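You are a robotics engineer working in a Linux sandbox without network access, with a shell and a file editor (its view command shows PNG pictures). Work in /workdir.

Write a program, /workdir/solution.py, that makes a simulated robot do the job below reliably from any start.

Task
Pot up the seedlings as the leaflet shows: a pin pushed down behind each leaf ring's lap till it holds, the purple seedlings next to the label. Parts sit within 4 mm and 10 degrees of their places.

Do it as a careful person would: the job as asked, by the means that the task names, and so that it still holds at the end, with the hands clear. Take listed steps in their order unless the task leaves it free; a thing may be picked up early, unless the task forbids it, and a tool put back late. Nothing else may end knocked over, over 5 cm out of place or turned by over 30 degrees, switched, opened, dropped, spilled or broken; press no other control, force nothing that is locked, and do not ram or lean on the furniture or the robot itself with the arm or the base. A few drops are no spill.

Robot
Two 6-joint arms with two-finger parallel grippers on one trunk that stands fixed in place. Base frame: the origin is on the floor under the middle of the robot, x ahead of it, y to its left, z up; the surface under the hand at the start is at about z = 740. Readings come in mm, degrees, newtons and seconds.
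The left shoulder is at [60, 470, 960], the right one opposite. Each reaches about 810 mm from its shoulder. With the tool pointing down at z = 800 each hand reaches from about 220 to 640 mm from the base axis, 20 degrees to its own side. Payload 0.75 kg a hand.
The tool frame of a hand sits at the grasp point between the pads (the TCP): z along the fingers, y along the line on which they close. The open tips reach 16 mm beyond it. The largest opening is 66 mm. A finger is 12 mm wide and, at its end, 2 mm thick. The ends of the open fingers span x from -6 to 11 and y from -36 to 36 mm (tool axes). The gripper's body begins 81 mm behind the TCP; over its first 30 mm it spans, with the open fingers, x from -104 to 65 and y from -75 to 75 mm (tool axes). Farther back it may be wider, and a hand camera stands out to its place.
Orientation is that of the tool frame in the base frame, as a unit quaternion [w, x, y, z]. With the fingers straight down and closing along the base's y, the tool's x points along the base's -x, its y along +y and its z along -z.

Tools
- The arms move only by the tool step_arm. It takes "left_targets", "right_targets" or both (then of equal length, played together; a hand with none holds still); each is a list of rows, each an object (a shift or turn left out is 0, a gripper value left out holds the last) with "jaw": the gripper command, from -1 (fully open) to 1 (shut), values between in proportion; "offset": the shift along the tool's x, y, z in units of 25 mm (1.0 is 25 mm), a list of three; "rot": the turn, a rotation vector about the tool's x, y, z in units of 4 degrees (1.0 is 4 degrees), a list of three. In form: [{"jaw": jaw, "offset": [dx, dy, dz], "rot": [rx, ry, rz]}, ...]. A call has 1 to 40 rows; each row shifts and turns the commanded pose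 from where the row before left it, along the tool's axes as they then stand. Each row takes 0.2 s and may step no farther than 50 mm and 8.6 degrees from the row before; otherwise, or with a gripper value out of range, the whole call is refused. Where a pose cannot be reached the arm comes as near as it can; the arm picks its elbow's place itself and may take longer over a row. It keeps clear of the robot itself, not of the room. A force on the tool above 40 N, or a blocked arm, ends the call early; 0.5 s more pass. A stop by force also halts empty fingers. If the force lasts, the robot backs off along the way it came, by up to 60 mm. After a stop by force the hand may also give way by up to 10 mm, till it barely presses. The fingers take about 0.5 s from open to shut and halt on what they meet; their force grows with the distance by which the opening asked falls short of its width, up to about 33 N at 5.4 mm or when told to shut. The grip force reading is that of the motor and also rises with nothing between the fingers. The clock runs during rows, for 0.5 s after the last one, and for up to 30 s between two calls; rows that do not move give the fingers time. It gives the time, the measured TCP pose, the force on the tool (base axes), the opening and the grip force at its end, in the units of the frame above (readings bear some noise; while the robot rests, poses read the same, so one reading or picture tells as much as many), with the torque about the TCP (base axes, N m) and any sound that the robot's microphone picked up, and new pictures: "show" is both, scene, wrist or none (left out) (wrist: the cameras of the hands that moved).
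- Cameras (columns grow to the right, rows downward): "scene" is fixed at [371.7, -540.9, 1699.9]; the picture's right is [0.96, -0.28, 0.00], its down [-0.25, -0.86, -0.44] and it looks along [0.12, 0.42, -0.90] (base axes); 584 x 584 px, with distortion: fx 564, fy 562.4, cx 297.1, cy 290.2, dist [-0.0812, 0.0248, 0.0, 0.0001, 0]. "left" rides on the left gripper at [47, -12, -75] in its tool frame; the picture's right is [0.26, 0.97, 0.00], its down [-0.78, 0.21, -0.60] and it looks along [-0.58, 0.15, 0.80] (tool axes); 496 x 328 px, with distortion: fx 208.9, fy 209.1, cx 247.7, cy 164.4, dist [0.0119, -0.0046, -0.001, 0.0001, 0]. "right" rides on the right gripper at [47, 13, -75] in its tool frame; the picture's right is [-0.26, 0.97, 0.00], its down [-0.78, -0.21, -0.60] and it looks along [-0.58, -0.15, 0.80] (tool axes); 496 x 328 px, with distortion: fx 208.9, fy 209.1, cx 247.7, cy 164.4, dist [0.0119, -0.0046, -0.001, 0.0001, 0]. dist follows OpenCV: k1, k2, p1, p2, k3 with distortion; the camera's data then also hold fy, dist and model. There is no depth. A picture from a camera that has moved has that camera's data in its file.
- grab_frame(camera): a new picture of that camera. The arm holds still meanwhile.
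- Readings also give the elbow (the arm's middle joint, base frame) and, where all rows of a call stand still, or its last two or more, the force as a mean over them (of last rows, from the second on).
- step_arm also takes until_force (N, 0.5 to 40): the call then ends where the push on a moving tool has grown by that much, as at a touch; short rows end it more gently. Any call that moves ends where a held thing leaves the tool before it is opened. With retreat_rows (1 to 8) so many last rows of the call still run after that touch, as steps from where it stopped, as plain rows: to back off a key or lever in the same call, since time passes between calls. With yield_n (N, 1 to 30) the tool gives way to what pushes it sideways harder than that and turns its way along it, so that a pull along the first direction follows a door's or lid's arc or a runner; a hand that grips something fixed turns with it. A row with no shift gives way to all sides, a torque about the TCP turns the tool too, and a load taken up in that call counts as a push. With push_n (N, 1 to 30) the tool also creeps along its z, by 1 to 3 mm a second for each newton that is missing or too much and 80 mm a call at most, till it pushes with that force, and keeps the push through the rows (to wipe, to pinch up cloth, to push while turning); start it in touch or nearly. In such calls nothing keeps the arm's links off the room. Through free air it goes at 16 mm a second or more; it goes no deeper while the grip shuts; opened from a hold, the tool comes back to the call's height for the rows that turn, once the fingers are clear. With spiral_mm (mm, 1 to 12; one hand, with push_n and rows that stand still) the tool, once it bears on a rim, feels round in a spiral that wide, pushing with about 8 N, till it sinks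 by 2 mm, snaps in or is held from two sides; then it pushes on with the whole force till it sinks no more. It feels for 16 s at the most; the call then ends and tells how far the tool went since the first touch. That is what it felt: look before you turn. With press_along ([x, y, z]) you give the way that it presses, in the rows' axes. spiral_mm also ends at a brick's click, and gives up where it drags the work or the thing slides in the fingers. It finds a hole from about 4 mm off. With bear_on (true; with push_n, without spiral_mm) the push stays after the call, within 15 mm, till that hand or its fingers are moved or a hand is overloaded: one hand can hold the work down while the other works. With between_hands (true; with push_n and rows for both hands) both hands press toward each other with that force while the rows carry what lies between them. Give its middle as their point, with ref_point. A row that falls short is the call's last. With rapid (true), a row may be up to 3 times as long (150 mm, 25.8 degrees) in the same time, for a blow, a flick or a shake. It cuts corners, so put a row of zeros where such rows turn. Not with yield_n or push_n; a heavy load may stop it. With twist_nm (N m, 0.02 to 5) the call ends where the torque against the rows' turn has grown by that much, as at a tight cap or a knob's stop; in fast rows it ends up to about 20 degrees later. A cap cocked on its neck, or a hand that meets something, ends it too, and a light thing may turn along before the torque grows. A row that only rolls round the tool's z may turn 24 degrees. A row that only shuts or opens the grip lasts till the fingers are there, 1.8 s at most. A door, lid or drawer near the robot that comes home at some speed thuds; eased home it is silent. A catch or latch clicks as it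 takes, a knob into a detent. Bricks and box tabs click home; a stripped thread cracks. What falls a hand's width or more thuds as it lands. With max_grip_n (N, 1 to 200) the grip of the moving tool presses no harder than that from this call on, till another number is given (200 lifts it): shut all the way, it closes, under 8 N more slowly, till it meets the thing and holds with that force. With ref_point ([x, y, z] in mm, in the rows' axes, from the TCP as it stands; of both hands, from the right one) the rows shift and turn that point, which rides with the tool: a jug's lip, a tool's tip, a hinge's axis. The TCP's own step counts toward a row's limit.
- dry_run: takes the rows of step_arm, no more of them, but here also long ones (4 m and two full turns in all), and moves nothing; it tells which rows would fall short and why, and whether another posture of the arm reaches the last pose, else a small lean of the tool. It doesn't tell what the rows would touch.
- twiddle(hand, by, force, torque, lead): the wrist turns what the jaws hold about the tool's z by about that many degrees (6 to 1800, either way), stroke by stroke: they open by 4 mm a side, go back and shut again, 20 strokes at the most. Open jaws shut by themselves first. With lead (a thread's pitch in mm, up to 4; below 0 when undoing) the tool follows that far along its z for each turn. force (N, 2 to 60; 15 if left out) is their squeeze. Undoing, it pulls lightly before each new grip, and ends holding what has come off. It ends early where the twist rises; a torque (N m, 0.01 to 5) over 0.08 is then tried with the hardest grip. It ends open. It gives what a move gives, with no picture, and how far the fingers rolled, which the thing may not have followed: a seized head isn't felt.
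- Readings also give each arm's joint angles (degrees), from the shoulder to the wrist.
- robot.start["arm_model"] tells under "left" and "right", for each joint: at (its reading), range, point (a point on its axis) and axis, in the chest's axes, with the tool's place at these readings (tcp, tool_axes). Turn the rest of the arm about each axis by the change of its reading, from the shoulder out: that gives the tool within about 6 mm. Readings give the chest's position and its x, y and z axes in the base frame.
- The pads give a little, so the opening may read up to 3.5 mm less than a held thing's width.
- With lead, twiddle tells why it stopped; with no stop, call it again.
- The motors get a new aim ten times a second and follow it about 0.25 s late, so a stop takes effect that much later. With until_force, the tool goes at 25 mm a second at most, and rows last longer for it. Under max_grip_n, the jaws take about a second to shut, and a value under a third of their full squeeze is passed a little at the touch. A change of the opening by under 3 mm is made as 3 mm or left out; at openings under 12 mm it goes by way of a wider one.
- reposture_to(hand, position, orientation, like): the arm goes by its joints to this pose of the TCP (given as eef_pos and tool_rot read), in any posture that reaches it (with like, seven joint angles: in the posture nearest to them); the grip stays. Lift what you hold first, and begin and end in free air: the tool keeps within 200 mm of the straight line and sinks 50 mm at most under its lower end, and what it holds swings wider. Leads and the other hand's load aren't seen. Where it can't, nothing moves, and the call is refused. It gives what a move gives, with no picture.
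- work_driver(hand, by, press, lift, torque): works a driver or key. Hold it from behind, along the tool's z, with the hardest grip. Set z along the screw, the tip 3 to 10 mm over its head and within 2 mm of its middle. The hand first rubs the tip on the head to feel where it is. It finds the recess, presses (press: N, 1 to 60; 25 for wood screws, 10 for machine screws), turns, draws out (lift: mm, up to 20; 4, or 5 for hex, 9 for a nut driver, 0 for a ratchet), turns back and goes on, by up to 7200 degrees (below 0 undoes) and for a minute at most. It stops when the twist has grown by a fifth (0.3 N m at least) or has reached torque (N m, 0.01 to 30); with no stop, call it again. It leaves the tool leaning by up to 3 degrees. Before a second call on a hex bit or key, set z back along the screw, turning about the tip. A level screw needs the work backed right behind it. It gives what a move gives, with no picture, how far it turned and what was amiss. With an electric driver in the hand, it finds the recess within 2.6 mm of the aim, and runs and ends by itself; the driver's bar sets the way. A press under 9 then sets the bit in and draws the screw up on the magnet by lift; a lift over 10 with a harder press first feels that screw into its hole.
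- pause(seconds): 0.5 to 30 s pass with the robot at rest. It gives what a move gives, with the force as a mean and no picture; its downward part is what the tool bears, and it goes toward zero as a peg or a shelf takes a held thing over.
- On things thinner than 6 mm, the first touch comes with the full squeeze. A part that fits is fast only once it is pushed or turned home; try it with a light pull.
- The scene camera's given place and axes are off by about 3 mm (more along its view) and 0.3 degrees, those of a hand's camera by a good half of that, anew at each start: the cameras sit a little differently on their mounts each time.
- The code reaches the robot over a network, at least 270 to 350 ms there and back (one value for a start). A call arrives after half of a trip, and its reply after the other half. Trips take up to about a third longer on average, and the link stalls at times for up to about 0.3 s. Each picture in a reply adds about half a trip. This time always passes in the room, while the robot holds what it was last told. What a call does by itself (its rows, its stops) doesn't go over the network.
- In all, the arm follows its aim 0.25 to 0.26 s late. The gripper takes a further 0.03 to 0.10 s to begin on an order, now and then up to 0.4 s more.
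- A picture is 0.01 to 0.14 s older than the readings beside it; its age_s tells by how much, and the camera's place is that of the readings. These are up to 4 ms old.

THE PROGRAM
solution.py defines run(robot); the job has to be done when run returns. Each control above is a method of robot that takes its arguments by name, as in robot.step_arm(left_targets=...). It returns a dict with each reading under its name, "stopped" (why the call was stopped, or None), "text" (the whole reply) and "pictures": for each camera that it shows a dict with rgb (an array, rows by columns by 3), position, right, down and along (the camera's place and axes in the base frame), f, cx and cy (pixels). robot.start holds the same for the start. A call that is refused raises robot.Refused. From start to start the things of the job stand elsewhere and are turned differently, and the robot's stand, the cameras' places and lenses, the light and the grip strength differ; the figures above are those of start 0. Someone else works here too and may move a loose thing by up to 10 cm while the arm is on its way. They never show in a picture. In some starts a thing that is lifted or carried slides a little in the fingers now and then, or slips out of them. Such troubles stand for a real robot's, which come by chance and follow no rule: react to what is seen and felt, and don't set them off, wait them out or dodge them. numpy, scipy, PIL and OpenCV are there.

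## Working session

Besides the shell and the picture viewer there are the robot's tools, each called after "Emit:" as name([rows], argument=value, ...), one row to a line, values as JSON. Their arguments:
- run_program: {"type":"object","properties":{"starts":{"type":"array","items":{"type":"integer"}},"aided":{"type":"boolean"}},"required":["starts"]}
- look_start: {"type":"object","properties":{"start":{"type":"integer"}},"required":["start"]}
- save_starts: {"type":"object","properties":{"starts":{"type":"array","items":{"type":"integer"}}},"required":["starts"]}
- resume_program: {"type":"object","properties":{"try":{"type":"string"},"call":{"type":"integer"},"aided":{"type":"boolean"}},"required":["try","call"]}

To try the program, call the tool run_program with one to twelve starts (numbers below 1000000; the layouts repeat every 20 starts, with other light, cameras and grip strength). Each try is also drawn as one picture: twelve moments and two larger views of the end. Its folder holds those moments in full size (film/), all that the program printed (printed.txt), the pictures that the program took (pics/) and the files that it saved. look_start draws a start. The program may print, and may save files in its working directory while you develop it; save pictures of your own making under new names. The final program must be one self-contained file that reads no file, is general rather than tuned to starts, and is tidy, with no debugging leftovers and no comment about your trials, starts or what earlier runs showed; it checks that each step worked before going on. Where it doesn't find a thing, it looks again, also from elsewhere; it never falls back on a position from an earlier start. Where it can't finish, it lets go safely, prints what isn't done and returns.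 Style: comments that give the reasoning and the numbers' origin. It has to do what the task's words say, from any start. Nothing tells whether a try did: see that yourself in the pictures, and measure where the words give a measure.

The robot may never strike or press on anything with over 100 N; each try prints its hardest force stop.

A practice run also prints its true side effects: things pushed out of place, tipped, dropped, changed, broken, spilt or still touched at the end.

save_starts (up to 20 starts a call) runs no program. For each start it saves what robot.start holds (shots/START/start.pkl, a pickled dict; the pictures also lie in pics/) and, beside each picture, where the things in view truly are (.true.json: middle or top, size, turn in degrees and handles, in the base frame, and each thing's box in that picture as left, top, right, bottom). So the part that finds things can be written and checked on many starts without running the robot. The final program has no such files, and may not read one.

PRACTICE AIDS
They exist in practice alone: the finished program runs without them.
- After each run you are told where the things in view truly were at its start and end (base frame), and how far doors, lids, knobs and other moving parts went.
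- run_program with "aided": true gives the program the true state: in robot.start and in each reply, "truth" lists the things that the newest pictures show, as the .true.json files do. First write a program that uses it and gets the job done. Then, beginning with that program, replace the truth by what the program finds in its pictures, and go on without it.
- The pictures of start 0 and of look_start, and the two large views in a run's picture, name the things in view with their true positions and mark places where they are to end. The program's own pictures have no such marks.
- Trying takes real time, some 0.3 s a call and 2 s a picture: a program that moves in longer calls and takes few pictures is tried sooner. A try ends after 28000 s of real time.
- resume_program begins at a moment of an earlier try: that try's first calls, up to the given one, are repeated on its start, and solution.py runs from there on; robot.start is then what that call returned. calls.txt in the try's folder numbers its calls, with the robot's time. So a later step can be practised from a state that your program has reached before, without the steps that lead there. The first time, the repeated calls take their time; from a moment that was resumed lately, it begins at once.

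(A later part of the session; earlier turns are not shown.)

```bash
cd /workdir; cat src/s8_job.py src/s5_ring.py
```

```text
# ---------------------------------------------------------------------------
# The job
# ---------------------------------------------------------------------------
CLEAR = 870.0  # from this height of the TCP the empty fingers clear leaves, label and card
MOST_TWIST = 7.0  # the task's 10 degrees, less what a fit may err
REST = np.array([250.0, 0.0, 10.0])  # ahead of its shoulder, a hand is out of the other one's way
WORK_YAW = -180.0  # the tray's label side toward the right arm, its front toward the left


def view_pose(arm, target, facing, lean, height):
    """A hand pose whose camera sees the target above the fingers, where nothing hides it."""
    axes = attitude(facing, lean)
    eye_height = height + (axes @ arm.mount)[2]
    eye = at(target - heading(facing) * (eye_height - target[2]) * np.tan(np.radians(lean + 16)), eye_height)
    return arm.within_reach(eye - axes @ arm.mount, axes), axes


def look_at(arm, target, twist=0.0, lean=5.0, height=900.0):
    """Take a picture of a place; `twist` turns the hand away from the arm's own direction."""
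    target = np.asarray(target, float)
    clear = max(CLEAR, arm.held.CARRY if arm.held else 0)
    view = arm.travel(*view_pose(arm, target, arm.facing(target) + twist, lean, height), clear, look=True)
    if arm.held:
        arm.held.carried(view.tool).hide(view)
    return view


def holds(arm, places, lean):
    """The ways to hold a part with that lean, in the hand's frame, that leave the arm room at all its places."""
    part = places[0]
    for facing in places[-1].FACINGS:
        axes = attitude(facing, lean).T
        held = part.put(part.IN_HAND - axes @ part.PIVOT, axes)
        if all(arm.slack(*place.raised(up).hand_pose(held)) > 0 for place in places for up in (0, 50)):
            yield held


def plan_grip(arm, *places):
    """The most upright of those holds, or None."""
    return next((held for lean in range(0, places[0].MOST_LEAN + 1, 2) for held in holds(arm, places, lean)), None)


def ring_seat(socket):
    """Where a ring belongs in the tray's frame: its lap faces the front."""
    return Ring(SOCKETS[socket] + (SEAT + Ring.HEIGHT) * UP, np.eye(3))


def seedling_seat(socket):
    return Seedling(SOCKETS[socket] + (SEAT + Seedling.HEIGHT) * UP, np.eye(3), "purple" if socket < 3 else "green", True)


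@contextlib.contextmanager
def squeezing(arm):
    """Hold a ring from outside for a while, with about 1.5 N. Squashed twice as far, the leaf would stay bent."""
    arm.jaws(2 * Ring.RADIUS - 3.2, 4, 7)
    try:
        yield
    finally:
        arm.jaws(2 * Ring.RADIUS + 0.5, 4, 3)  # freed all at once, it would jump aside


def park(arm):
    if np.linalg.norm(arm.place - arm.shoulder - REST) > 40:
        arm.travel(arm.shoulder + REST, DOWN, 930)


class Job:
    def __init__(self, robot):
        self.left, self.right = Arm(robot, "left"), Arm(robot, "right")
        self.tray = self.goal = self.mat = None  # the tray's pose, where it is best worked on, and the mat
        self.seated = {}  # what sits in the tray, by kind and socket, in the tray's frame
        self.loose = []  # parts that were seen elsewhere
        self.upside_down = []  # rings that show no lap from any side, and are left until last
        self.board = BOARD  # height of the rings' and pins' board as the left arm reads it
        self.board_pose, self.holder = None, 0  # that board, and the holder whose pin is next
        self.failures = collections.Counter()  # of each step
        self.inspected = False

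    def use(self, arm):
        """Only one arm at a time works over the table. Returns it, once the other one is parked."""
        park(self.right if arm is self.left else self.left)
        return arm

    # -- getting one's bearings --

    def find_tray(self, arm, yaw=None):
        """Look for the tray from high up, from one place after another."""
        middle = np.array([470.0, 40.0, PLATE]) if self.tray is None else at(self.tray, PLATE)
        for dx, dy, twist in (0, 0, 0), (0, 0, 40), (-70, 70, -40), (-70, -70, 0), (60, 70, 20), (60, -70, -20):
            view = look_at(arm, middle + [dx, dy, 0], twist, 12, 970)
            fit = search_tray(view, yaw)
            if fit:
                return view, fit
        raise Trouble("the tray is not seen")

    def get_bearings(self, arm):
        """Calibrate an arm and its camera on the tray. Returns the pictures taken."""
        side = np.sign(arm.shoulder[1])
        for _ in range(3):
            view, fit = self.find_tray(arm)
            tray = fit.values[:3]
            # Each joint's offset shows only if the views differ in that joint.
            views = [view] + [look_at(arm, at(tray, PLATE), side * twist, lean, height) for twist, lean, height in (
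                (-55, 15, 900), (-20, 30, 880), (0, 0, 870), (35, 15, 870), (75, 25, 900), (60, 0, 930))]
            boards = [look_at(arm, at(tray + [-40, side * reach, 0], PLATE), twist, 0, 960)
                      for reach, twist in ((200, 0), (330, 0))]
            calibrate_mount(arm, views + boards)
            for _ in range(2):  # the second round starts from better guesses
                sightings = []
                for view in views:
                    view.correct()
                    fit = fit_tray(view, tray, rough=True) or search_tray(view)
                    if fit:
                        fit.values[2] = tray[2] + wrap(fit.values[2] - tray[2])
                        sightings.append((view, fit))
                        tray, misses = calibrate(arm, sightings)
            if len(sightings) >= 5 and np.sort(misses)[-2] < 6:
                self.tray = tray
                for view in views + boards:
                    view.correct()
                return views + boards
        raise Trouble(f"the {arm.side} camera's pictures of the tray do not agree")

    def track_tray(self, view, *also):
        """Update the tray's pose from a picture, where parts may be in the way. Returns how far it has moved, or None."""
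        view, parts = copy.copy(view), [*map(self.on_tray, (*self.seated.values(), *also)), *self.loose]
        for hides_rims in True, False:  # the rings hide the collars, but their rims serve as well
            unhidden, view.free = view.free, view.free.copy()
            for part in parts:
                if isinstance(part, Ring) != hides_rims:
                    part.hide(view)
        rims = [Curve(ring.point(Ring.RIM), view.light, "line", 5, unhidden)
                for ring in self.seated.values() if isinstance(ring, Ring)]
        fit = fit_tray(view, self.tray, marks=rims) or search_tray(view, self.tray[2])
        if not fit:
            return None
        before, self.tray = self.tray, fit.values[:3]
        return float(np.linalg.norm(corners(self.tray) - corners(before), axis=1).max())

    def on_tray(self, body):
        """A body that is given in the tray's frame, in the base frame."""
        return body.carried(Body(at(self.tray, 0), about_z(self.tray[2])))

    def in_tray(self, body):
        return body.within(Body(at(self.tray, 0), about_z(self.tray[2])))

    def over_tray(self, points, margin=0):
        return (np.abs(self.in_tray(Body(points, np.eye(3))).place)[..., :2] < TRAY_HALF + margin).all(-1)

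    def see_tray(self, arm):
        """Go and look at the whole tray. Returns how far it has moved."""
        moved = self.track_tray(look_at(arm, at(self.tray, PLATE), 0, 10, 930))
        if moved is None:
            self.tray, moved = self.find_tray(arm, self.tray[2])[1].values[:3], np.inf
        return moved

    # -- step 1: the tray --

    def work_place(self):
        """Where on the mat the left hand reaches all collars, and the right one the slot, most upright."""
        middles, outline = self.mat.places(90), corners((0, 0, WORK_YAW))
        edge = np.concatenate([np.linspace(a, b, 8) for a, b in zip(outline, np.roll(outline, 1, 0))])
        # Beside its near corner on the right, a seedling must have room to be passed from hand to hand.
        passing = placed([90, TRAY_HALF[1] + 24, 0], (0, 0, WORK_YAW))
        middles = middles[(self.mat.room(middles[:, None] + edge).min(1) > 10) & (self.mat.room(middles + passing) > 36)]
        if not len(middles):
            raise Trouble("there is no room for the tray on the mat")
        sockets = middles[:, None] + placed(SOCKETS, (0, 0, WORK_YAW))
        left = self.left.lean_for(sockets, self.left.facing(middles.mean(0))).max(1)
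        right = self.right.lean_for(middles + placed(SLOT, (0, 0, WORK_YAW)), WORK_YAW + 270)
        # Pins want an upright hand more than the label does.
        effort = np.maximum(left, (right - 12) / 2) + 0.01 * middles[:, 0]
        return np.r_[middles[effort.argmin(), :2], WORK_YAW]

    def handles(self):
        """The places between two empty collars, and the hand's facings there, in the tray's frame."""
        return [((SOCKETS[a] + SOCKETS[b]) / 2, bearing(SOCKETS[a] - SOCKETS[b]) + side)
                for a, b in ((1, 4), (4, 5), (1, 2), (3, 4), (0, 1), (2, 5)) for side in (90, -90)
                if ("ring", a) not in self.seated and ("ring", b) not in self.seated]

    def tray_within(self, leeway):
        """Whether the tray is near enough to its work place, or can't be dragged any more."""
        return self.goal is not None and (not self.handles() or max(
            apart(self.goal, self.tray) / 16, abs(wrap(self.goal[2] - self.tray[2])) / 7) < leeway)

    def pull_tray(self):
        """Draw a tray that is too far off toward the mat's middle, the shut fingers hooked into its nearest collar."""
        arm, way = self.left, unit(at(self.mat.middle, 0) - at(self.tray, 0))
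        empty = [place for socket, place in enumerate(placed(SOCKETS, self.tray)) if ("ring", socket) not in self.seated]
        collar = at(min(empty, key=lambda place: apart(place, arm.shoulder)), SEAT + 4)
        lean = arm.lean_for(collar, arm.facing(collar))
        if lean > 45:  # the gripper's body would come down on the tray
            raise Trouble("the tray is out of reach")
        axes = attitude(arm.facing(collar), lean)
        arm.travel(collar + 40 * UP - axes @ TIP, axes, CLEAR)
        try:
            arm.jaws(0)
            for shift in 0 * way, 80 * way, 70 * way, 70 * way + 40 * UP:  # it leaves the collar's wall before it rises
                arm.move(collar + shift - axes @ TIP, axes, 8, free=False)
        finally:
            arm.opening = OPEN

    def drag_tray(self, goals):
        """Slide the tray through some poses, a finger hooked into each of two neighbouring collars.

        A single round collar would twist in the fingers.
        """
        arm = self.left

        def hand_path(between, facing, lean, rows_each):
            poses = [self.tray]
            for goal in goals:
                change = np.r_[(goal - poses[-1])[:2], wrap(goal[2] - poses[-1][2])]
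                rows = rows_each * max(np.linalg.norm(change[:2]) / 10, abs(change[2]) / 3)
                poses += list(poses[-1] + np.outer(eased(rows), change))
            turned = [attitude(pose[2] + facing, lean) for pose in poses]
            return [(at(placed(between, pose), PLATE + 3) - axes @ TIP, axes) for pose, axes in zip(poses, turned)]

        plan = next(((*handle, lean) for lean in range(0, 40, 4) for handle in self.handles()
                     if all(arm.slack(*pose) > 1 for pose in hand_path(*handle, lean, 0.1))), None)
        if plan is None:
            self.pull_tray()
            return
        place, axes = hand_path(*plan, 0)[0]
        moved = self.track_tray(arm.travel(place + 55 * UP, axes, CLEAR, look=True))
        if moved is None or moved > 15:
            return
        path = hand_path(*plan, 1)
        arm.move(*path[0], step=8)
        try:
            arm.jaws(0, 20, 8)
            if abs(arm.width - 31) < 4:  # the collars' bores are 30 mm apart
                arm.follow([arm.joints_for(*pose) for pose in path[1:]], free=False)
                self.tray = goals[-1]
        finally:
            arm.jaws(OPEN)

    def seat_tray(self, _):
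        """Bring the tray within reach. It is turned where the mat has most room."""
        if self.mat:
            self.see_tray(self.use(self.left))
        else:
            views = [view for arm in (self.right, self.left) for view in self.get_bearings(self.use(arm))]
            self.mat = Mat(views, self.tray)
        goal = self.goal = self.work_place()
        roomy = self.mat.places(min(self.mat.room_map.max() - 3, np.hypot(*TRAY_HALF) + 18))
        middle = roomy[np.linalg.norm(roomy[:, :2] - goal[:2], axis=1).argmin(), :2]
        for _ in range(8):
            if self.tray_within(1):
                return
            twist = abs(wrap(goal[2] - self.tray[2]))
            self.drag_tray([goal] if twist < 15 else [np.r_[middle, self.tray[2]], np.r_[middle, goal[2]]])
            self.see_tray(self.left)
        raise Trouble("the tray does not follow the hand")

# ---------------------------------------------------------------------------
# The parts. Each kind knows its shape, how it looks and how it is to be held:
#   HEIGHT   of its frame's origin above its foot
#   IN_HAND  where that origin, or else the point PIVOT, is to lie in the tool frame
#   FACINGS  directions in its own frame that the hand may face, the best first
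#   OPENING  of the fingers that come down on it; GRIP: the opening and force that hold it
#   CARRY    height of the TCP at which it clears all that can be in its way
#   LOOK     how far above the grip the hand takes a last picture; HOVERS: the same above its seat
#   PERIOD   the turn after which it is the same again
# ---------------------------------------------------------------------------

class Part(Body):
    colour, sure, MOST_LEAN, PIVOT = None, True, 30, np.zeros(3)

    @property
    def foot(self):
        return self.point([0, 0, -self.HEIGHT])

    def hide(self, view):
        for hull in self.hulls():
            view.hide(hull, 3)

    def is_like(self, other):
        return (self.NAME, self.colour) == (other.NAME, other.colour)

    def off(self, other):
        """How far it is from another pose: in mm, and in degrees of turn and of tilt."""
        return (np.linalg.norm(self.place - other.place), abs(wrap(self.yaw - other.yaw, self.PERIOD)),
                abs(self.tilt - other.tilt))

    def locate(self, view, gripped=False):
        """The part as a picture shows it near this pose, or None. It may have slid or tipped."""
        part = self.fit_held(view) if gripped else self.fit(view)
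        if part:
            return part
        # Starts 8 mm and 15 degrees apart are close enough for the fit to catch.
        starts = itertools.product((0, -8, 8), (0,) if gripped else (0, -8, 8), (0, -8, 8), (0, -15, 15))
        found = (self.put(self.place + view.tool.axes @ shift, turn(tip * view.tool.axes[:, 1]) @ self.axes)
                 .fit(view, gripped=gripped, loose=True) for *shift, tip in starts)
        found = (part for part in found if part and (not gripped or part.lies_in(view.tool)))
        return max(found, key=lambda part: part.match.hit.sum(), default=None)

    def lies_in(self, hand):
        """Whether it is where the pads can hold it: between them, along them, and short of their ends."""
        held = self.within(hand)
        return abs(held.place[1] - self.IN_HAND[1]) < 4 and abs(held.axes[1, 2]) < 0.15 and held.place[2] < TIP[2]

    def squashed(self, points, view, share):
        """Points of the part in the base frame, when the fingers squash it by that share of its width."""
        across = view.tool.axes[:, 1]
        return self.point(points) - share * np.outer(points @ self.axes.T @ across, across)

    @classmethod
    def distinct(cls, found):
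        """Drop what was found twice or not at all."""
        parts = []
        for part in filter(None, found):
            if all(apart(part.place, other.place) > 20 for other in parts):
                parts.append(part)
        return parts


class Ring(Part):
    """Its frame lies in the middle of its rim, the lap toward -y."""

    NAME, HEIGHT, RADIUS, PERIOD = "ring", 34.0, 19.0, 360
    # It is pinched by its wall, so that it stays round. Deeper than these 7 mm, the wider pads would flatten it.
    IN_HAND = np.array([3.3, -17.8, 9.0])
    FACINGS = (100, 110, 90, 75, 125, 60)  # the fingers beside the lap, which the camera then sees
    OPENING, GRIP, CARRY = 16.0, (0.0, 10), 851.0
    LOOK, HOVERS = 45.0, (38.0, 16.0)
    POCKET = np.array([0.0, -21.0, 0.0])  # middle of the gap behind the lap, 2 mm from its edges
    WALL = 18.25  # radius of the leaf itself
    RIM = circle((0, 0, 0), WALL, 60)  # its pale cut edge
    LAP = np.array([(18.7 + 5.25 * np.cos(np.radians(90 * a / 24)) ** 2) * heading(a - 90)
                    for a in np.linspace(-17, 17, 13)])

    def hulls(self):
        return [self.point(np.r_[circle((0, 0, 0), 20, 16), circle((0, 0, -self.HEIGHT), 20, 16), self.LAP])]

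    def foot_edges(self, eye, lap_known):
        """The stretches of its foot that show from a place: through its opening, and outside, away from the lap."""
        eye, bearings = self.local(eye), np.arange(-100, 260, 6)
        outward = np.array([heading(b) for b in bearings])
        points = self.WALL * outward - self.HEIGHT * UP
        inside = np.linalg.norm(points + (eye - points) * self.HEIGHT / (self.HEIGHT + eye[2]), axis=1) < self.WALL - 2
        outside = (outward @ eye > 25) & (np.abs(wrap(bearings + 100)) > 42) & lap_known
        for shown, kind in (inside, "rise"), (outside, "fall"):
            stretches, count = ndimage.label(shown)
            yield from ((points[stretches == n], kind) for n in range(1, count + 1) if (stretches == n).sum() > 3)

    def fit(self, view, spread=(8, 8, 3, 1, 1), reaches=(8, 5, 3), lap_known=False, gripped=False, loose=False):
        """The ring as the picture shows it, or None. If its lap isn't seen, `sure` is false and the yaw is kept."""
        if loose:
            spread, reaches = (8, 8, 8, 12, 12), (10, 6, 4, 3, 2)

        def shaped(points, values):
            return self.moved(values).squashed(points, view, values[6] / (2 * self.RADIUS))

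        def rim(values):
            return [Curve(shaped(self.RIM, values), view.light, "line", 5)]

        def lap(values):
            return [Curve(shaped(self.LAP, values), view.light, "line", 4)]

        # The last value says by how much the fingers squash the ring.
        doubt = 1.0 if gripped else 0.01
        fit = Fit(view, rim, np.zeros(7), [*spread, 0.01, doubt], reaches)
        # An empty collar has a pale rim, too, but no green wall. Seen from above, only the wall's lower part shows.
        wall = shaped(np.r_[self.RIM - 5 * UP, self.RIM - 20 * UP], fit.values)
        if fit.share < 0.7 or fit.seen.sum() < 18 or view.read(view.leaf(), wall) @ view.sees(wall) < 6:
            return None
        yaws = np.arange(-24, 25, 2) if lap_known else np.arange(-180, 180, 3)
        start = max((np.r_[fit.values[:5], yaw, fit.values[6]] for yaw in yaws), key=lambda v: strength(view, lap(v), 4))
        both = Fit(view, lambda v: rim(v) + lap(v), np.r_[np.zeros(5), start[5], 0], [*spread, 10, doubt], (2, 1.5), start)
        share, seen = both.share_of(1)
        sure = seen >= 8 and share > (0.6 if abs(start[5]) < 20 else 0.75)  # less will do where it is expected
        fit = both if sure else fit
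        # The rim alone hardly tells the tilt, and it is the foot that has to enter the collar.
        edges, leafy = list(self.moved(fit.values).foot_edges(view.eye, sure)), view.greenness + view.warmth / 2
        whole = Fit(view, lambda v: rim(v) + [Curve(shaped(points, v), leafy, kind, 3) for points, kind in edges],
                    fit.values, [*spread[:3], 6, 6, 0.01, doubt], (9, 6, 3, 2, 2))
        share, seen = whole.share_of(1, 1 + len(edges))
        fit = whole if share > 0.6 and seen >= 10 and whole.share > 0.7 else fit
        ring = self.moved(fit.values)
        ring.sure, ring.match = sure, fit
        return ring

    def fit_held(self, view):
        return self.fit(view, (3, 3, 2, 1.5, 1.5), lap_known=True, gripped=True)

    @classmethod
    def search(cls, view, centre, half, level=BOARD):
        """Upright rings round a place: a pale circle of the right size with darker green in it."""
        ridge = view.light - cv2.GaussianBlur(view.light, (0, 0), 1.6)
        ridge, seen, grid = view.plan(np.clip(ridge, 0, 8), centre, level + cls.HEIGHT, half, 1.0)
        leaf = view.plan(view.leaf(), centre, level + cls.HEIGHT, half, 1.0)[0]
        radius = np.hypot(*np.meshgrid(*[np.arange(-22, 23)] * 2))
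        score = local_mean(ridge, seen, np.abs(radius - cls.WALL) < 1.3, 0.6) * local_mean(leaf, seen, radius < 21, 0.5)
        return cls.distinct(cls(grid[index], np.eye(3)).fit(view, (3, 3, 3, 1, 1), (4, 3, 2))
                            for index in peaks(score, 9, 25) if score[index] > 0.25)


class FallenRing(Body):
    """A ring that lies on its side or stands on its head. Its frame lies in its middle.

    Its pale edge and its lap then hardly show. So it is told by its green outline, and which
    end is the rim stays unknown.
    """

    SHAPE = np.concatenate([circle(end * Ring.HEIGHT / 2 * UP, Ring.RADIUS) for end in (-1, 1)])
    # It is gripped from outside, the tips 7 mm past its middle: they then clear a tray that it lies against.
    IN_HAND, OPENING, LOOK = np.array([3.5, 0.0, 9.0]), 54.0, 45.0

    @staticmethod
    def green(view):
        """Where a picture has a leaf's warm green, however much the gloss on its top has paled it."""
        red, green, blue = np.moveaxis(view.balanced(), 2, 0)
        return ndimage.binary_opening((green > 1.04 * np.maximum(red, blue)) & (red > 0.95 * blue) & (view.free > 0))

    @classmethod
    def search(cls, view):
        """The green patches below a camera that fill more than half of a circle as wide as a ring's diagonal."""
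        green, seen, grid = view.plan(np.float32(cls.green(view)), view.eye, BOARD + Ring.RADIUS, 200, 2.0)
        share = local_mean(green, seen, np.hypot(*np.meshgrid(*[np.arange(-24, 25, 2)] * 2)) < 25, 0.8)
        return [cls(grid[index], np.eye(3)) for index in peaks(share, 3, 25) if share[index] > 0.5]

    def fit(self, views):
        """The ring whose outline fits the green patch near this place in pictures from all sides, or None.

        An outline is told by how far it reaches in each of 32 directions, where nothing hides it.
        What goes on for 10 mm past a ring's corners belongs to a second one, and counts as hidden, too.
        """
        ways, outlines = circle((0, 0, 0), 1, 32)[:, :2].T, []
        ball = self.place + np.concatenate([circle((0, 0, 0), 35) @ about_y(angle) for angle in range(0, 180, 20)])
        for view in views:
            near = view.silhouette(ball)
            patches = ndimage.label(self.green(view) & near)[0]
            sizes = np.bincount(patches[patches > 0], minlength=1)
            if sizes.max() > 300:
                pixels = np.argwhere(patches == sizes.argmax())[:, ::-1]
                free = sample(ndimage.minimum_filter(view.free * near, 5), pixels[(pixels @ ways).argmax(0)]) > 0
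                outlines.append((view, ways[:, free], (pixels @ ways).max(0)[free]))

        def misses(values):
            points = self.moved(np.r_[values, 0]).point(self.SHAPE)
            return np.concatenate([(view.project(points) @ way).max(0) - reach for view, way, reach in outlines])

        if len(outlines) < 3:
            return None
        starts = [np.zeros(5)] + [np.r_[0, 0, 0, 90 * heading(yaw)[:2]] for yaw in range(0, 180, 30)]
        best = min((least_squares(misses, start, loss="soft_l1", max_nfev=30) for start in starts), key=lambda fit: fit.cost)
        return self.moved(np.r_[best.x, 0]) if np.median(np.abs(best.fun)) < 2 else None  # blur makes 1 px
```

View /workdir/runs/103_start139/film.png

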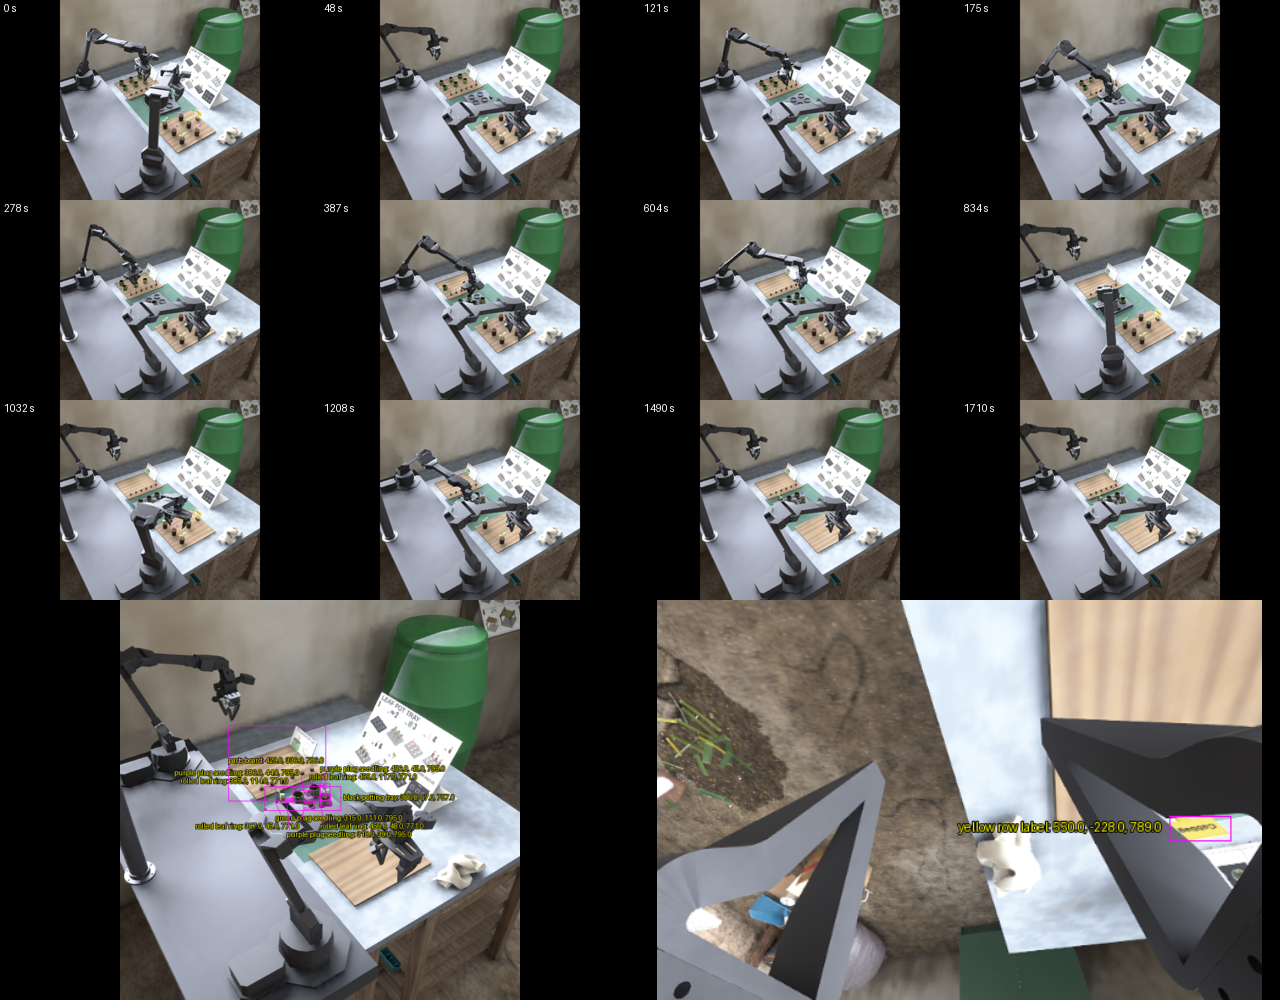

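```bash
cd /workdir; ls runs/103_start139/pics | grep png | tail -75 | tr '\n' ' '; echo; wc -l runs/103_start139/calls.txt; grep -n -i "stopp\|thud\|left the tool" runs/103_start139/calls.txt | cut -c1-250 | tail; tail -3 runs/103_start139/calls.txt | cut -c1-300; cat dev/pics.py
```

```text
517_left.png 518_left.png 519_left.png 525_left.png 526_left.png 532_left.png 534_right.png 535_right.png 542_right.png 545_right.png 547_right.png 549_left.png 550_left.png 551_left.png 552_left.png 554_right.png 555_right.png 561_right.png 562_right.png 563_right.png 564_right.png 570_left.png 571_left.png 572_left.png 575_right.png 577_right.png 578_right.png 579_right.png 585_right.png 587_right.png 589_left.png 590_left.png 591_left.png 594_right.png 595_right.png 596_right.png 597_right.png 598_right.png 599_right.png 600_right.png 601_right.png 602_right.png 603_right.png 604_right.png 605_right.png 607_left.png 608_left.png 609_left.png 612_right.png 613_right.png 614_right.png 615_right.png 616_right.png 617_right.png 618_right.png 619_right.png 620_right.png 621_right.png 622_right.png 623_right.png 625_left.png 626_left.png 627_left.png 629_right.png 631_right.png 632_right.png 633_right.png 634_right.png 635_right.png 636_right.png 637_right.png 638_right.png 639_right.png 640_right.png 641_right.png 
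581 runs/103_start139/calls.txt
579 1700.2 s step_arm
580 1703.1 s step_arm
581 1709.5 s step_arm
import sys,glob,cv2,json,numpy as np
run,a,b=sys.argv[1],int(sys.argv[2]),int(sys.argv[3]);sc=float(sys.argv[4]) if len(sys.argv)>4 else 0.66;cols=int(sys.argv[5]) if len(sys.argv)>5 else 4
ims=[]
for f in sorted(glob.glob(f'/workdir/runs/{run}/pics/*.png')):
    n=int(f.split('/')[-1][:3])
    if a<=n<=b:
        im=cv2.resize(cv2.imread(f),None,fx=sc,fy=sc,interpolation=cv2.INTER_AREA if sc<1 else cv2.INTER_CUBIC);j=json.load(open(f[:-3]+'json'))
        cv2.putText(im,f"{n} {np.round(j['position']).astype(int)}",(3,14),0,.45,(0,255,255));ims.append(im)
while len(ims)%cols: ims.append(np.zeros_like(ims[0]))
cv2.imwrite('/workdir/tmp/a.png',np.vstack([np.hstack(ims[i:i+cols]) for i in range(0,len(ims),cols)]));print(len(ims))
```

```bash
cd /workdir; python3 dev/pics.py 103_start139 534 591 0.62 5
```

```text
30
```

View /workdir/tmp/a.png

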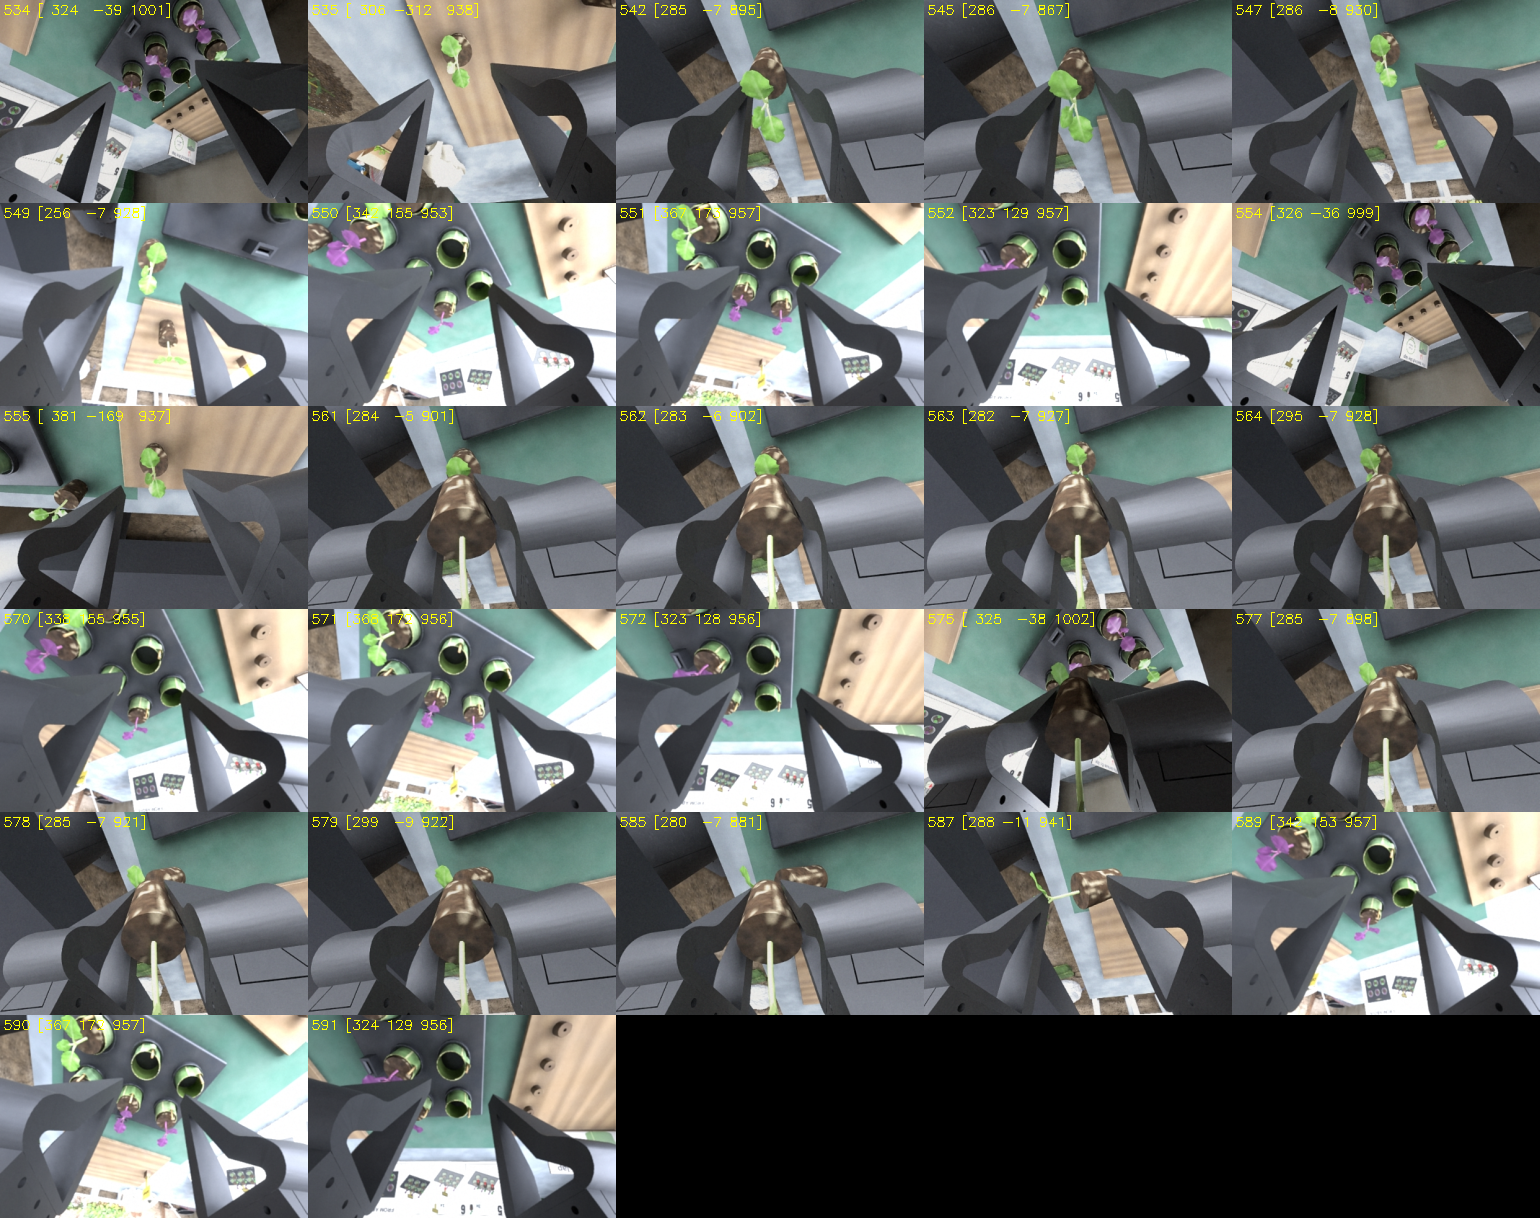

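```bash
cd /workdir; cat src/s7_plant.py | head -100; cat dev/off.py; cat dev/t.sh
```

```text
def leaf_outline(centre, half_axes, slopes):
    flat = circle((0, 0, 0), 1, 20)[:, :2] * half_axes
    return centre + np.c_[flat, flat @ slopes]


class Seedling(Part):
    """Its frame lies on top of its plug, the big leaves along y and the small one toward x."""

    NAME, HEIGHT, RADII, PERIOD = "seedling", 40.0, (13.7, 16.35), 360  # the plug tapers toward its foot
    IN_HAND = np.array([3.5, 0.0, 7.5])  # the tips reach 9 mm down the plug
    FACINGS = (90, -90, 75, 105, -75, -105, 60, 120, -60, -120)  # the fingers pass between the big leaves
    OPENING, GRIP, CARRY = 48.0, (0.0, 6), 892.0  # the soft plug gives by 4 mm at that
    LOOK, HOVERS = 62.0, (62.0, 42.0)
    LEAVES = (leaf_outline((0, 14.8, 33.7), (8.3, 9), (0, 0.28)), leaf_outline((0, -15, 34.3), (8, 9), (0, -0.34)),
              leaf_outline((5.6, 1.8, 35.2), (3.4, 4.7), (1.5, 0.3)))

    def __init__(self, place, axes, colour, potted=False):
        super().__init__(place, axes)
        self.colour, self.potted = colour, potted
        if potted:  # a ring covers all but 6 mm of the plug, for the camera and for the fingers
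            self.IN_HAND = self.IN_HAND + 4 * UP
            # From the tray's front, the camera also sees the ring's lap.
            self.FACINGS = [facing for facing in self.FACINGS if facing > 0]

    def hulls(self):
        plug = np.r_[circle((0, 0, -self.HEIGHT), self.RADII[0], 16), circle((0, 0, 0), self.RADII[1], 16)]
        return [self.point(plug), self.point(np.concatenate([*self.LEAVES, [[0, 0, 0]]]))]

    def plug_outline(self, eye):
        """The plug's outline as seen from a place, in its own frame, counterclockwise."""
        (low, high), foot, eye = self.RADII, np.array([0, 0, -self.HEIGHT]), self.local(eye)
        near = bearing(eye)
        half = np.degrees(np.arccos(min((high + (high - low) * eye[2] / self.HEIGHT) / np.hypot(*eye[:2]), 1)))
        top = arc((0, 0, 0), high, near + 180, 175 - half, 30)
        if half < 25:
            return [top]
        bottom = arc(foot, low, near, half, 14)
        return [top, line(top[-1], bottom[0], 6), bottom, line(bottom[-1], top[0], 6)]

    def fit(self, view, spread=(8, 8, 3, 1, 1, 20), reaches=(9, 6, 4, 2.5, 2), gripped=False, loose=False):
        """The seedling as the outlines of its big leaves and its plug show it, or None."""
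        spread = (8, 8, 8, 12, 12, 20) if loose else spread
        tint, plug = view.tint(self.colour), self.plug_outline(view.eye)
        plug = plug[:1] if self.potted else plug
        # The plug is darker than wood, and redder than mat, tray or ring.
        on_wood = view.read(view.wood(), self.point(np.concatenate(plug) * [1.4, 1.4, 1])).mean() > 0.4
        soil = 1.5 * view.greenness + view.light * on_wood
        bare = view.free * (cv2.dilate(tint, np.ones((5, 5))) < 10)
        front = view.whole if gripped else None  # the leaves are then in front of the fingers

        def outline(values):
            shaped = [self.moved(values).squashed(points, view, values[6] / 30) for points in (*self.LEAVES[:2], *plug)]
            return ([Curve(points, tint, "fall", 6, front) for points in shaped[:2]]
                    + [Curve(points, soil, "rise", 6, bare) for points in shaped[2:]])

        squash, doubt = (31 - view.width, 1.5) if gripped else (0.0, 0.01)
        fit = Fit(view, outline, np.r_[np.zeros(6), squash], [*spread, doubt], reaches)
        seedling = self.moved(fit.values)
        seedling.match, (plug_share, plug_seen) = fit, fit.share_of(2, 2 + len(plug))
        leafy = all((view.read(tint, seedling.point((leaf + leaf.mean(0)) / 2)) > 5).mean() > 0.5 for leaf in self.LEAVES[:2])
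        return seedling if leafy and fit.share_of(0, 2)[0] > 0.25 and plug_share * plug_seen >= 8 else None

    def fit_held(self, view):
        return self.fit(view, (3, 3, 3, 3, 3, 4), gripped=True)

    def small_leaf(self, view):
        return view.read(view.tint(self.colour), self.point((self.LEAVES[2] + self.LEAVES[2].mean(0)) / 2)).mean()

    @classmethod
    def search(cls, view, centre, half, level=BOARD):
        """Upright seedlings round a place: two leaves of one colour, 30 mm apart."""
        found, yaws = [], np.arange(0, 180, 10)
        x, y = np.meshgrid(*[np.arange(-15, 16) * 2.0] * 2, indexing="ij")
        for colour in "green", "purple":
            leafy, seen, grid = view.plan((view.tint(colour) > 12).astype(np.float32), centre, level + 74, half, 2.0)
            scores = []
            for c, s, _ in map(heading, yaws):
                off = np.hypot(c * x + s * y, np.abs(c * y - s * x) - 15)
                scores.append(local_mean(leafy, seen, off < 7, 0.9) - local_mean(leafy, seen, (off > 11) & (off < 15), 0.5))
            for k, i, j in peaks(np.where(np.array(scores) > 0.45, scores, np.nan), 6, (37, 15, 15)):
                seedling = cls(at(grid[i, j], level + cls.HEIGHT), about_z(yaws[k]), colour).fit(view, reaches=(5, 3, 2))
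                if seedling and seedling.match.share > 0.45:  # overexposed, the label's plate looks green, too
                    found.append(max(seedling, seedling.upright(180), key=lambda way: way.small_leaf(view)))
        return cls.distinct(found)


class Label(Part):
    """Its frame lies in the middle of its upper edge, x along the plate. Both faces are alike."""

    NAME, HEIGHT, PERIOD, MOST_LEAN = "label", 82.0, 180, 50
    # Held by the middle of its plate, its point stays in the picture even if the hand leans far.
    IN_HAND, PIVOT = np.array([2.5, 0.0, 9.0]), -14 * UP
    FACINGS = (90,)  # held by its edges, so that the hand may lean as far as the reach asks for
    OPENING, GRIP, CARRY = OPEN, (0.0, 6), 930.0
    LOOK = 40.0
    SIDE = np.array([[0, 0, -82], [2, 0, -82], [7.1, 0, -74], [7.1, 0, -58], [7.1, 0, -31.7], [27.7, 0, -31.7], [27.7, 0, 0]])
    OUTLINE = np.r_[SIDE, SIDE[::-1] * [-1, 1, 1]]

    def hulls(self):
        pieces = self.OUTLINE[5:9], self.OUTLINE[np.abs(self.OUTLINE[:, 0]) < 8]  # plate and stem
"""offline helpers: load the source parts and saved views"""
import glob,pickle,json,sys,numpy as np,cv2
open('/workdir/tmp/all.py','w').write(''.join(open(f).read() for f in sorted(glob.glob('/workdir/src/s*.py'))))
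exec(compile(open('/workdir/tmp/all.py').read(),'/workdir/tmp/all.py','exec'))
class FakeRobot:
    def __init__(s,start): s.start=pickle.load(open(f'/workdir/shots/{start%20}/start.pkl','rb')) if isinstance(start,int) else start
def truth(start):
    out={}
    for c in('scene','left','right'):
        for t in json.load(open(f'/workdir/shots/{start%20}/pics/000_{c}.true.json'))['things']: out[(t['name'],tuple(t['centre']))]=t
    return list(out.values())
def pic(fn):
    c=json.load(open(fn+'.json'));c['rgb']=cv2.imread(fn+'.png')[...,::-1].copy();c['position']=np.array(c['position']);return c
def load(arm,fn,width=66): return View(arm,{'pictures':{arm.side:pic(fn)},arm.side+'_width':width})
def draw(view,fit=None,pts=(),sc=2,crop=None,gain=1,text=None,mask=False):
    im=np.clip(view.rgb[...,::-1]*gain,0,255).astype(np.uint8)
    if mask: im[view.free<.5,0]=160
    im=cv2.resize(im,None,fx=sc,fy=sc,interpolation=cv2.INTER_CUBIC)
    def dot(u,col):
        if np.abs(u).max()<3000: cv2.circle(im,(int(round(((u[0]+.5)*sc-.5)*16)),int(round(((u[1]+.5)*sc-.5)*16))),17,col,-1,cv2.LINE_AA,4)
    for f in (fit if isinstance(fit,list) else [fit] if fit else []):
        for u,h,s in zip(view.project(np.concatenate([c.points for c in f.curves])),f.hit,f.seen):
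            if s: dot(u,(255,255,0) if h else (0,0,255))
    for P in pts:
        for u in view.project(np.atleast_2d(P)): dot(u,(255,0,255))
    if crop: im=im[int(crop[1]*sc):int(crop[3]*sc),int(crop[0]*sc):int(crop[2]*sc)].copy()
    if text is not None: cv2.putText(im,str(text),(3,14),0,.5,(0,255,255))
    return im
def sheet(ims,cols,fn='/workdir/tmp/a.png'):
    h=max(i.shape[0] for i in ims);w=max(i.shape[1] for i in ims)
    ims=[cv2.copyMakeBorder(i,0,h-i.shape[0],0,w-i.shape[1],0) for i in ims]
    while len(ims)%cols: ims.append(np.zeros_like(ims[0]))
    cv2.imwrite(fn,np.vstack([np.hstack(ims[i:i+cols]) for i in range(0,len(ims),cols)]))
np.set_printoptions(precision=2,suppress=True,linewidth=170)
def view_of(arm,reply): arm.read(reply);return View(arm)
def views_of(run,side,tag=None):
    d=pickle.load(open(f'/workdir/runs/{run}/log.pkl','rb'));arm=Arm(FakeRobot(d['start']),side)
    L=[l for l in d['log'] if l['side']==side];V=[view_of(arm,l['reply']) for l in L]
    for v,l in zip(V,L): v.log=l
    calibrate_mount(arm,V)
    return arm,[v for v in V if tag in(None,v.log['tag'])]

def calibrated(st,side):
    t=[t for t in truth(st) if 'tray' in t['name']][0];pose=np.array([*t['centre'][:2],t['yaw']])
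    arm,V=views_of(f'010_start{st}',side);S=[(v,fit_tray(v,pose,True)) for v in V if v.log['tag']=='tray']
    p,_=calibrate(arm,[s for s in S if s[1]][:7]);arm.error[6:8]+=pose[:2]-p[:2];[v.correct() for v in V];return arm,V

class Run:
    """views of a run with the calibration they had then"""
    def __init__(s,name):
        d=pickle.load(open(glob.glob(f'/workdir/runs/{name}*/log.pkl')[0],'rb'));s.log=d['log'];s.start=d['start'];s.robot=FakeRobot(d['start'])
    def __getitem__(s,n):
        l=s.log[n];arm=Arm(s.robot,l['side']);arm.error=l['error'];arm.mount=l['mount'];v=view_of(arm,l['reply']);v.log=l;v.n=n;return v
    def tagged(s,tag): return [s[n] for n,l in enumerate(s.log) if tag in l['tag']]
def tr(v,key): return [t for t in v.log['reply'].get('truth',[]) if key in t['name']]
def bundle(views,model,shared,spread,poses,reaches=(5,3,2,2)):
    """shared shape values + 6 free values per view; model(view_index, pose, shared)"""
    x=np.array(shared,float);P=np.array(poses,float);ns=len(x);spread=np.array(spread,float);x0=x.copy();k=P.shape[1]
    for reach in reaches:
        rows=[];b=[]
        for i,v in enumerate(views):
            pr=lambda y:v.project(np.concatenate([c.points for c in model(i,y[ns:],y[:ns])]));y=np.r_[x,P[i]]
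            f,nn,seen,m=(np.concatenate(p) for p in zip(*(c.search(v,reach) for c in model(i,P[i],x))))
            h=pr(y);J=np.array([((pr(y+d)-h)*nn).sum(1)/.02 for d in np.eye(len(y))*.02]).T[m]
            A=np.zeros((len(J),ns+k*len(views)));A[:,:ns]=J[:,:ns];A[:,ns+k*i:ns+k*i+k]=J[:,ns:];rows.append(A);b.append(((f-h)*nn).sum(1)[m])
        A=np.vstack(rows);b=np.concatenate(b);ch=np.zeros(A.shape[1]);sc=max(.35,reach/4);pri=np.r_[spread,np.full(P.size,30.)]
        for _ in range(8):
            w=1/(1+((b-A@ch)/sc)**2)/(2*sc)**2;N=A.T@(A*w[:,None])+np.diag(pri**-2.);ch=np.linalg.solve(N,A.T@(w*b)+np.r_[(x0-x)/spread**2,np.zeros(P.size)])
        x=x+ch[:ns];P=P+ch[ns:].reshape(P.shape)
    return x,P,np.sqrt(np.diag(np.linalg.inv(N)))[:ns],np.median(np.abs(b-A@ch))
def multi(views,model,guess,spread,reaches=(6,4,2.5,2,2)):
    x=np.array(guess,float);spread=np.array(spread,float)
    for reach in reaches:
        A=[];b=[]
        for v in views:
            pr=lambda y:v.project(np.concatenate([c.points for c in model(v,y)]))
            f,nn,seen,m=(np.concatenate(p) for p in zip(*(c.search(v,reach) for c in model(v,x))))
            h=pr(x);A.append(np.array([((pr(x+d)-h)*nn).sum(1)/.02 for d in np.eye(len(x))*.02]).T[m]);b.append(((f-h)*nn).sum(1)[m])
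        A=np.vstack(A);b=np.concatenate(b);ch=np.zeros(len(x));sc=max(.4,reach/4)
        for _ in range(8):
            w=1/(1+((b-A@ch)/sc)**2)/(2*sc)**2;N=A.T@(A*w[:,None])+np.diag(spread**-2.);ch=np.linalg.solve(N,A.T@(w*b)+(guess-x)/spread**2)
        x=x+ch
    return x,np.sqrt(np.diag(np.linalg.inv(N))),np.median(np.abs(b-A@ch)),len(b)
def raw(run,n,side='left',width=1.2):
    """a view from a clean run's picture, with the nominal calibration"""
    c=pic(f'/workdir/runs/{run}/pics/{n:03d}_{side}');arm=Arm(FakeRobot(int(run.split('start')[1])),side)
    axes=camera_axes(c)@arm.mount_axes.T;arm.joints=arm.inverse(c['position']-axes@arm.mount,axes);arm.width=width;arm.reply={'pictures':{side:c}};v=View(arm);v.n=n;return v
def view_with(arm,run,n,width=66):
    c=pic(f'/workdir/runs/{run}/pics/{n:03d}_{arm.side}');axes=camera_axes(c)@arm.mount_axes.T
    arm.joints=arm.inverse(c['position']-axes@arm.mount0,axes);arm.width=width;arm.reply={'pictures':{arm.side:c}};v=View(arm);v.n=n;return v
def rebuilt(run):
    """a Job calibrated from a clean run's first pictures"""
    st=int(run.split('start')[1]);start=pickle.load(open(f'/workdir/shots/{st}/start.pkl','rb'));j=Job(FakeRobot(start));A=[]
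    for arm in j.right,j.left:
        arm.mount0=arm.mount.copy()
        N=sorted(int(f.split('/')[-1][:3]) for f in glob.glob(f'/workdir/runs/{run}/pics/*_{arm.side}.png'))[1:10]
        V=[view_with(arm,run,n) for n in N];tray=search_tray(V[0]).values[:3];calibrate_mount(arm,V)
        for _ in range(2):
            S=[]
            for v in V[:7]:
                v.correct();f=fit_tray(v,tray,rough=True) or search_tray(v)
                if f: f.values[2]=tray[2]+wrap(f.values[2]-tray[2]);S.append((v,f));tray,m=calibrate(arm,S)
        [v.correct() for v in V];A+=V
    j.tray=tray;j.mat=Mat(A,tray);j.goal=j.work_place();return j,start
def _pack(o):
    if isinstance(o,(Job,Arm,Mat,Body)): return ('OBJ',type(o).__name__,{k:_pack(v) for k,v in vars(o).items() if k not in('robot','match','reply','view')})
    if isinstance(o,dict): return {k:_pack(v) for k,v in o.items()}
    if isinstance(o,list): return [_pack(v) for v in o]
    return o
#!/bin/sh
cd /workdir; rm -f tmp/a.png; (echo "exec(open('dev/off.py').read())"; cat) > tmp/t.py; python3 tmp/t.py 2>&1 | tail -${1:-60}
```

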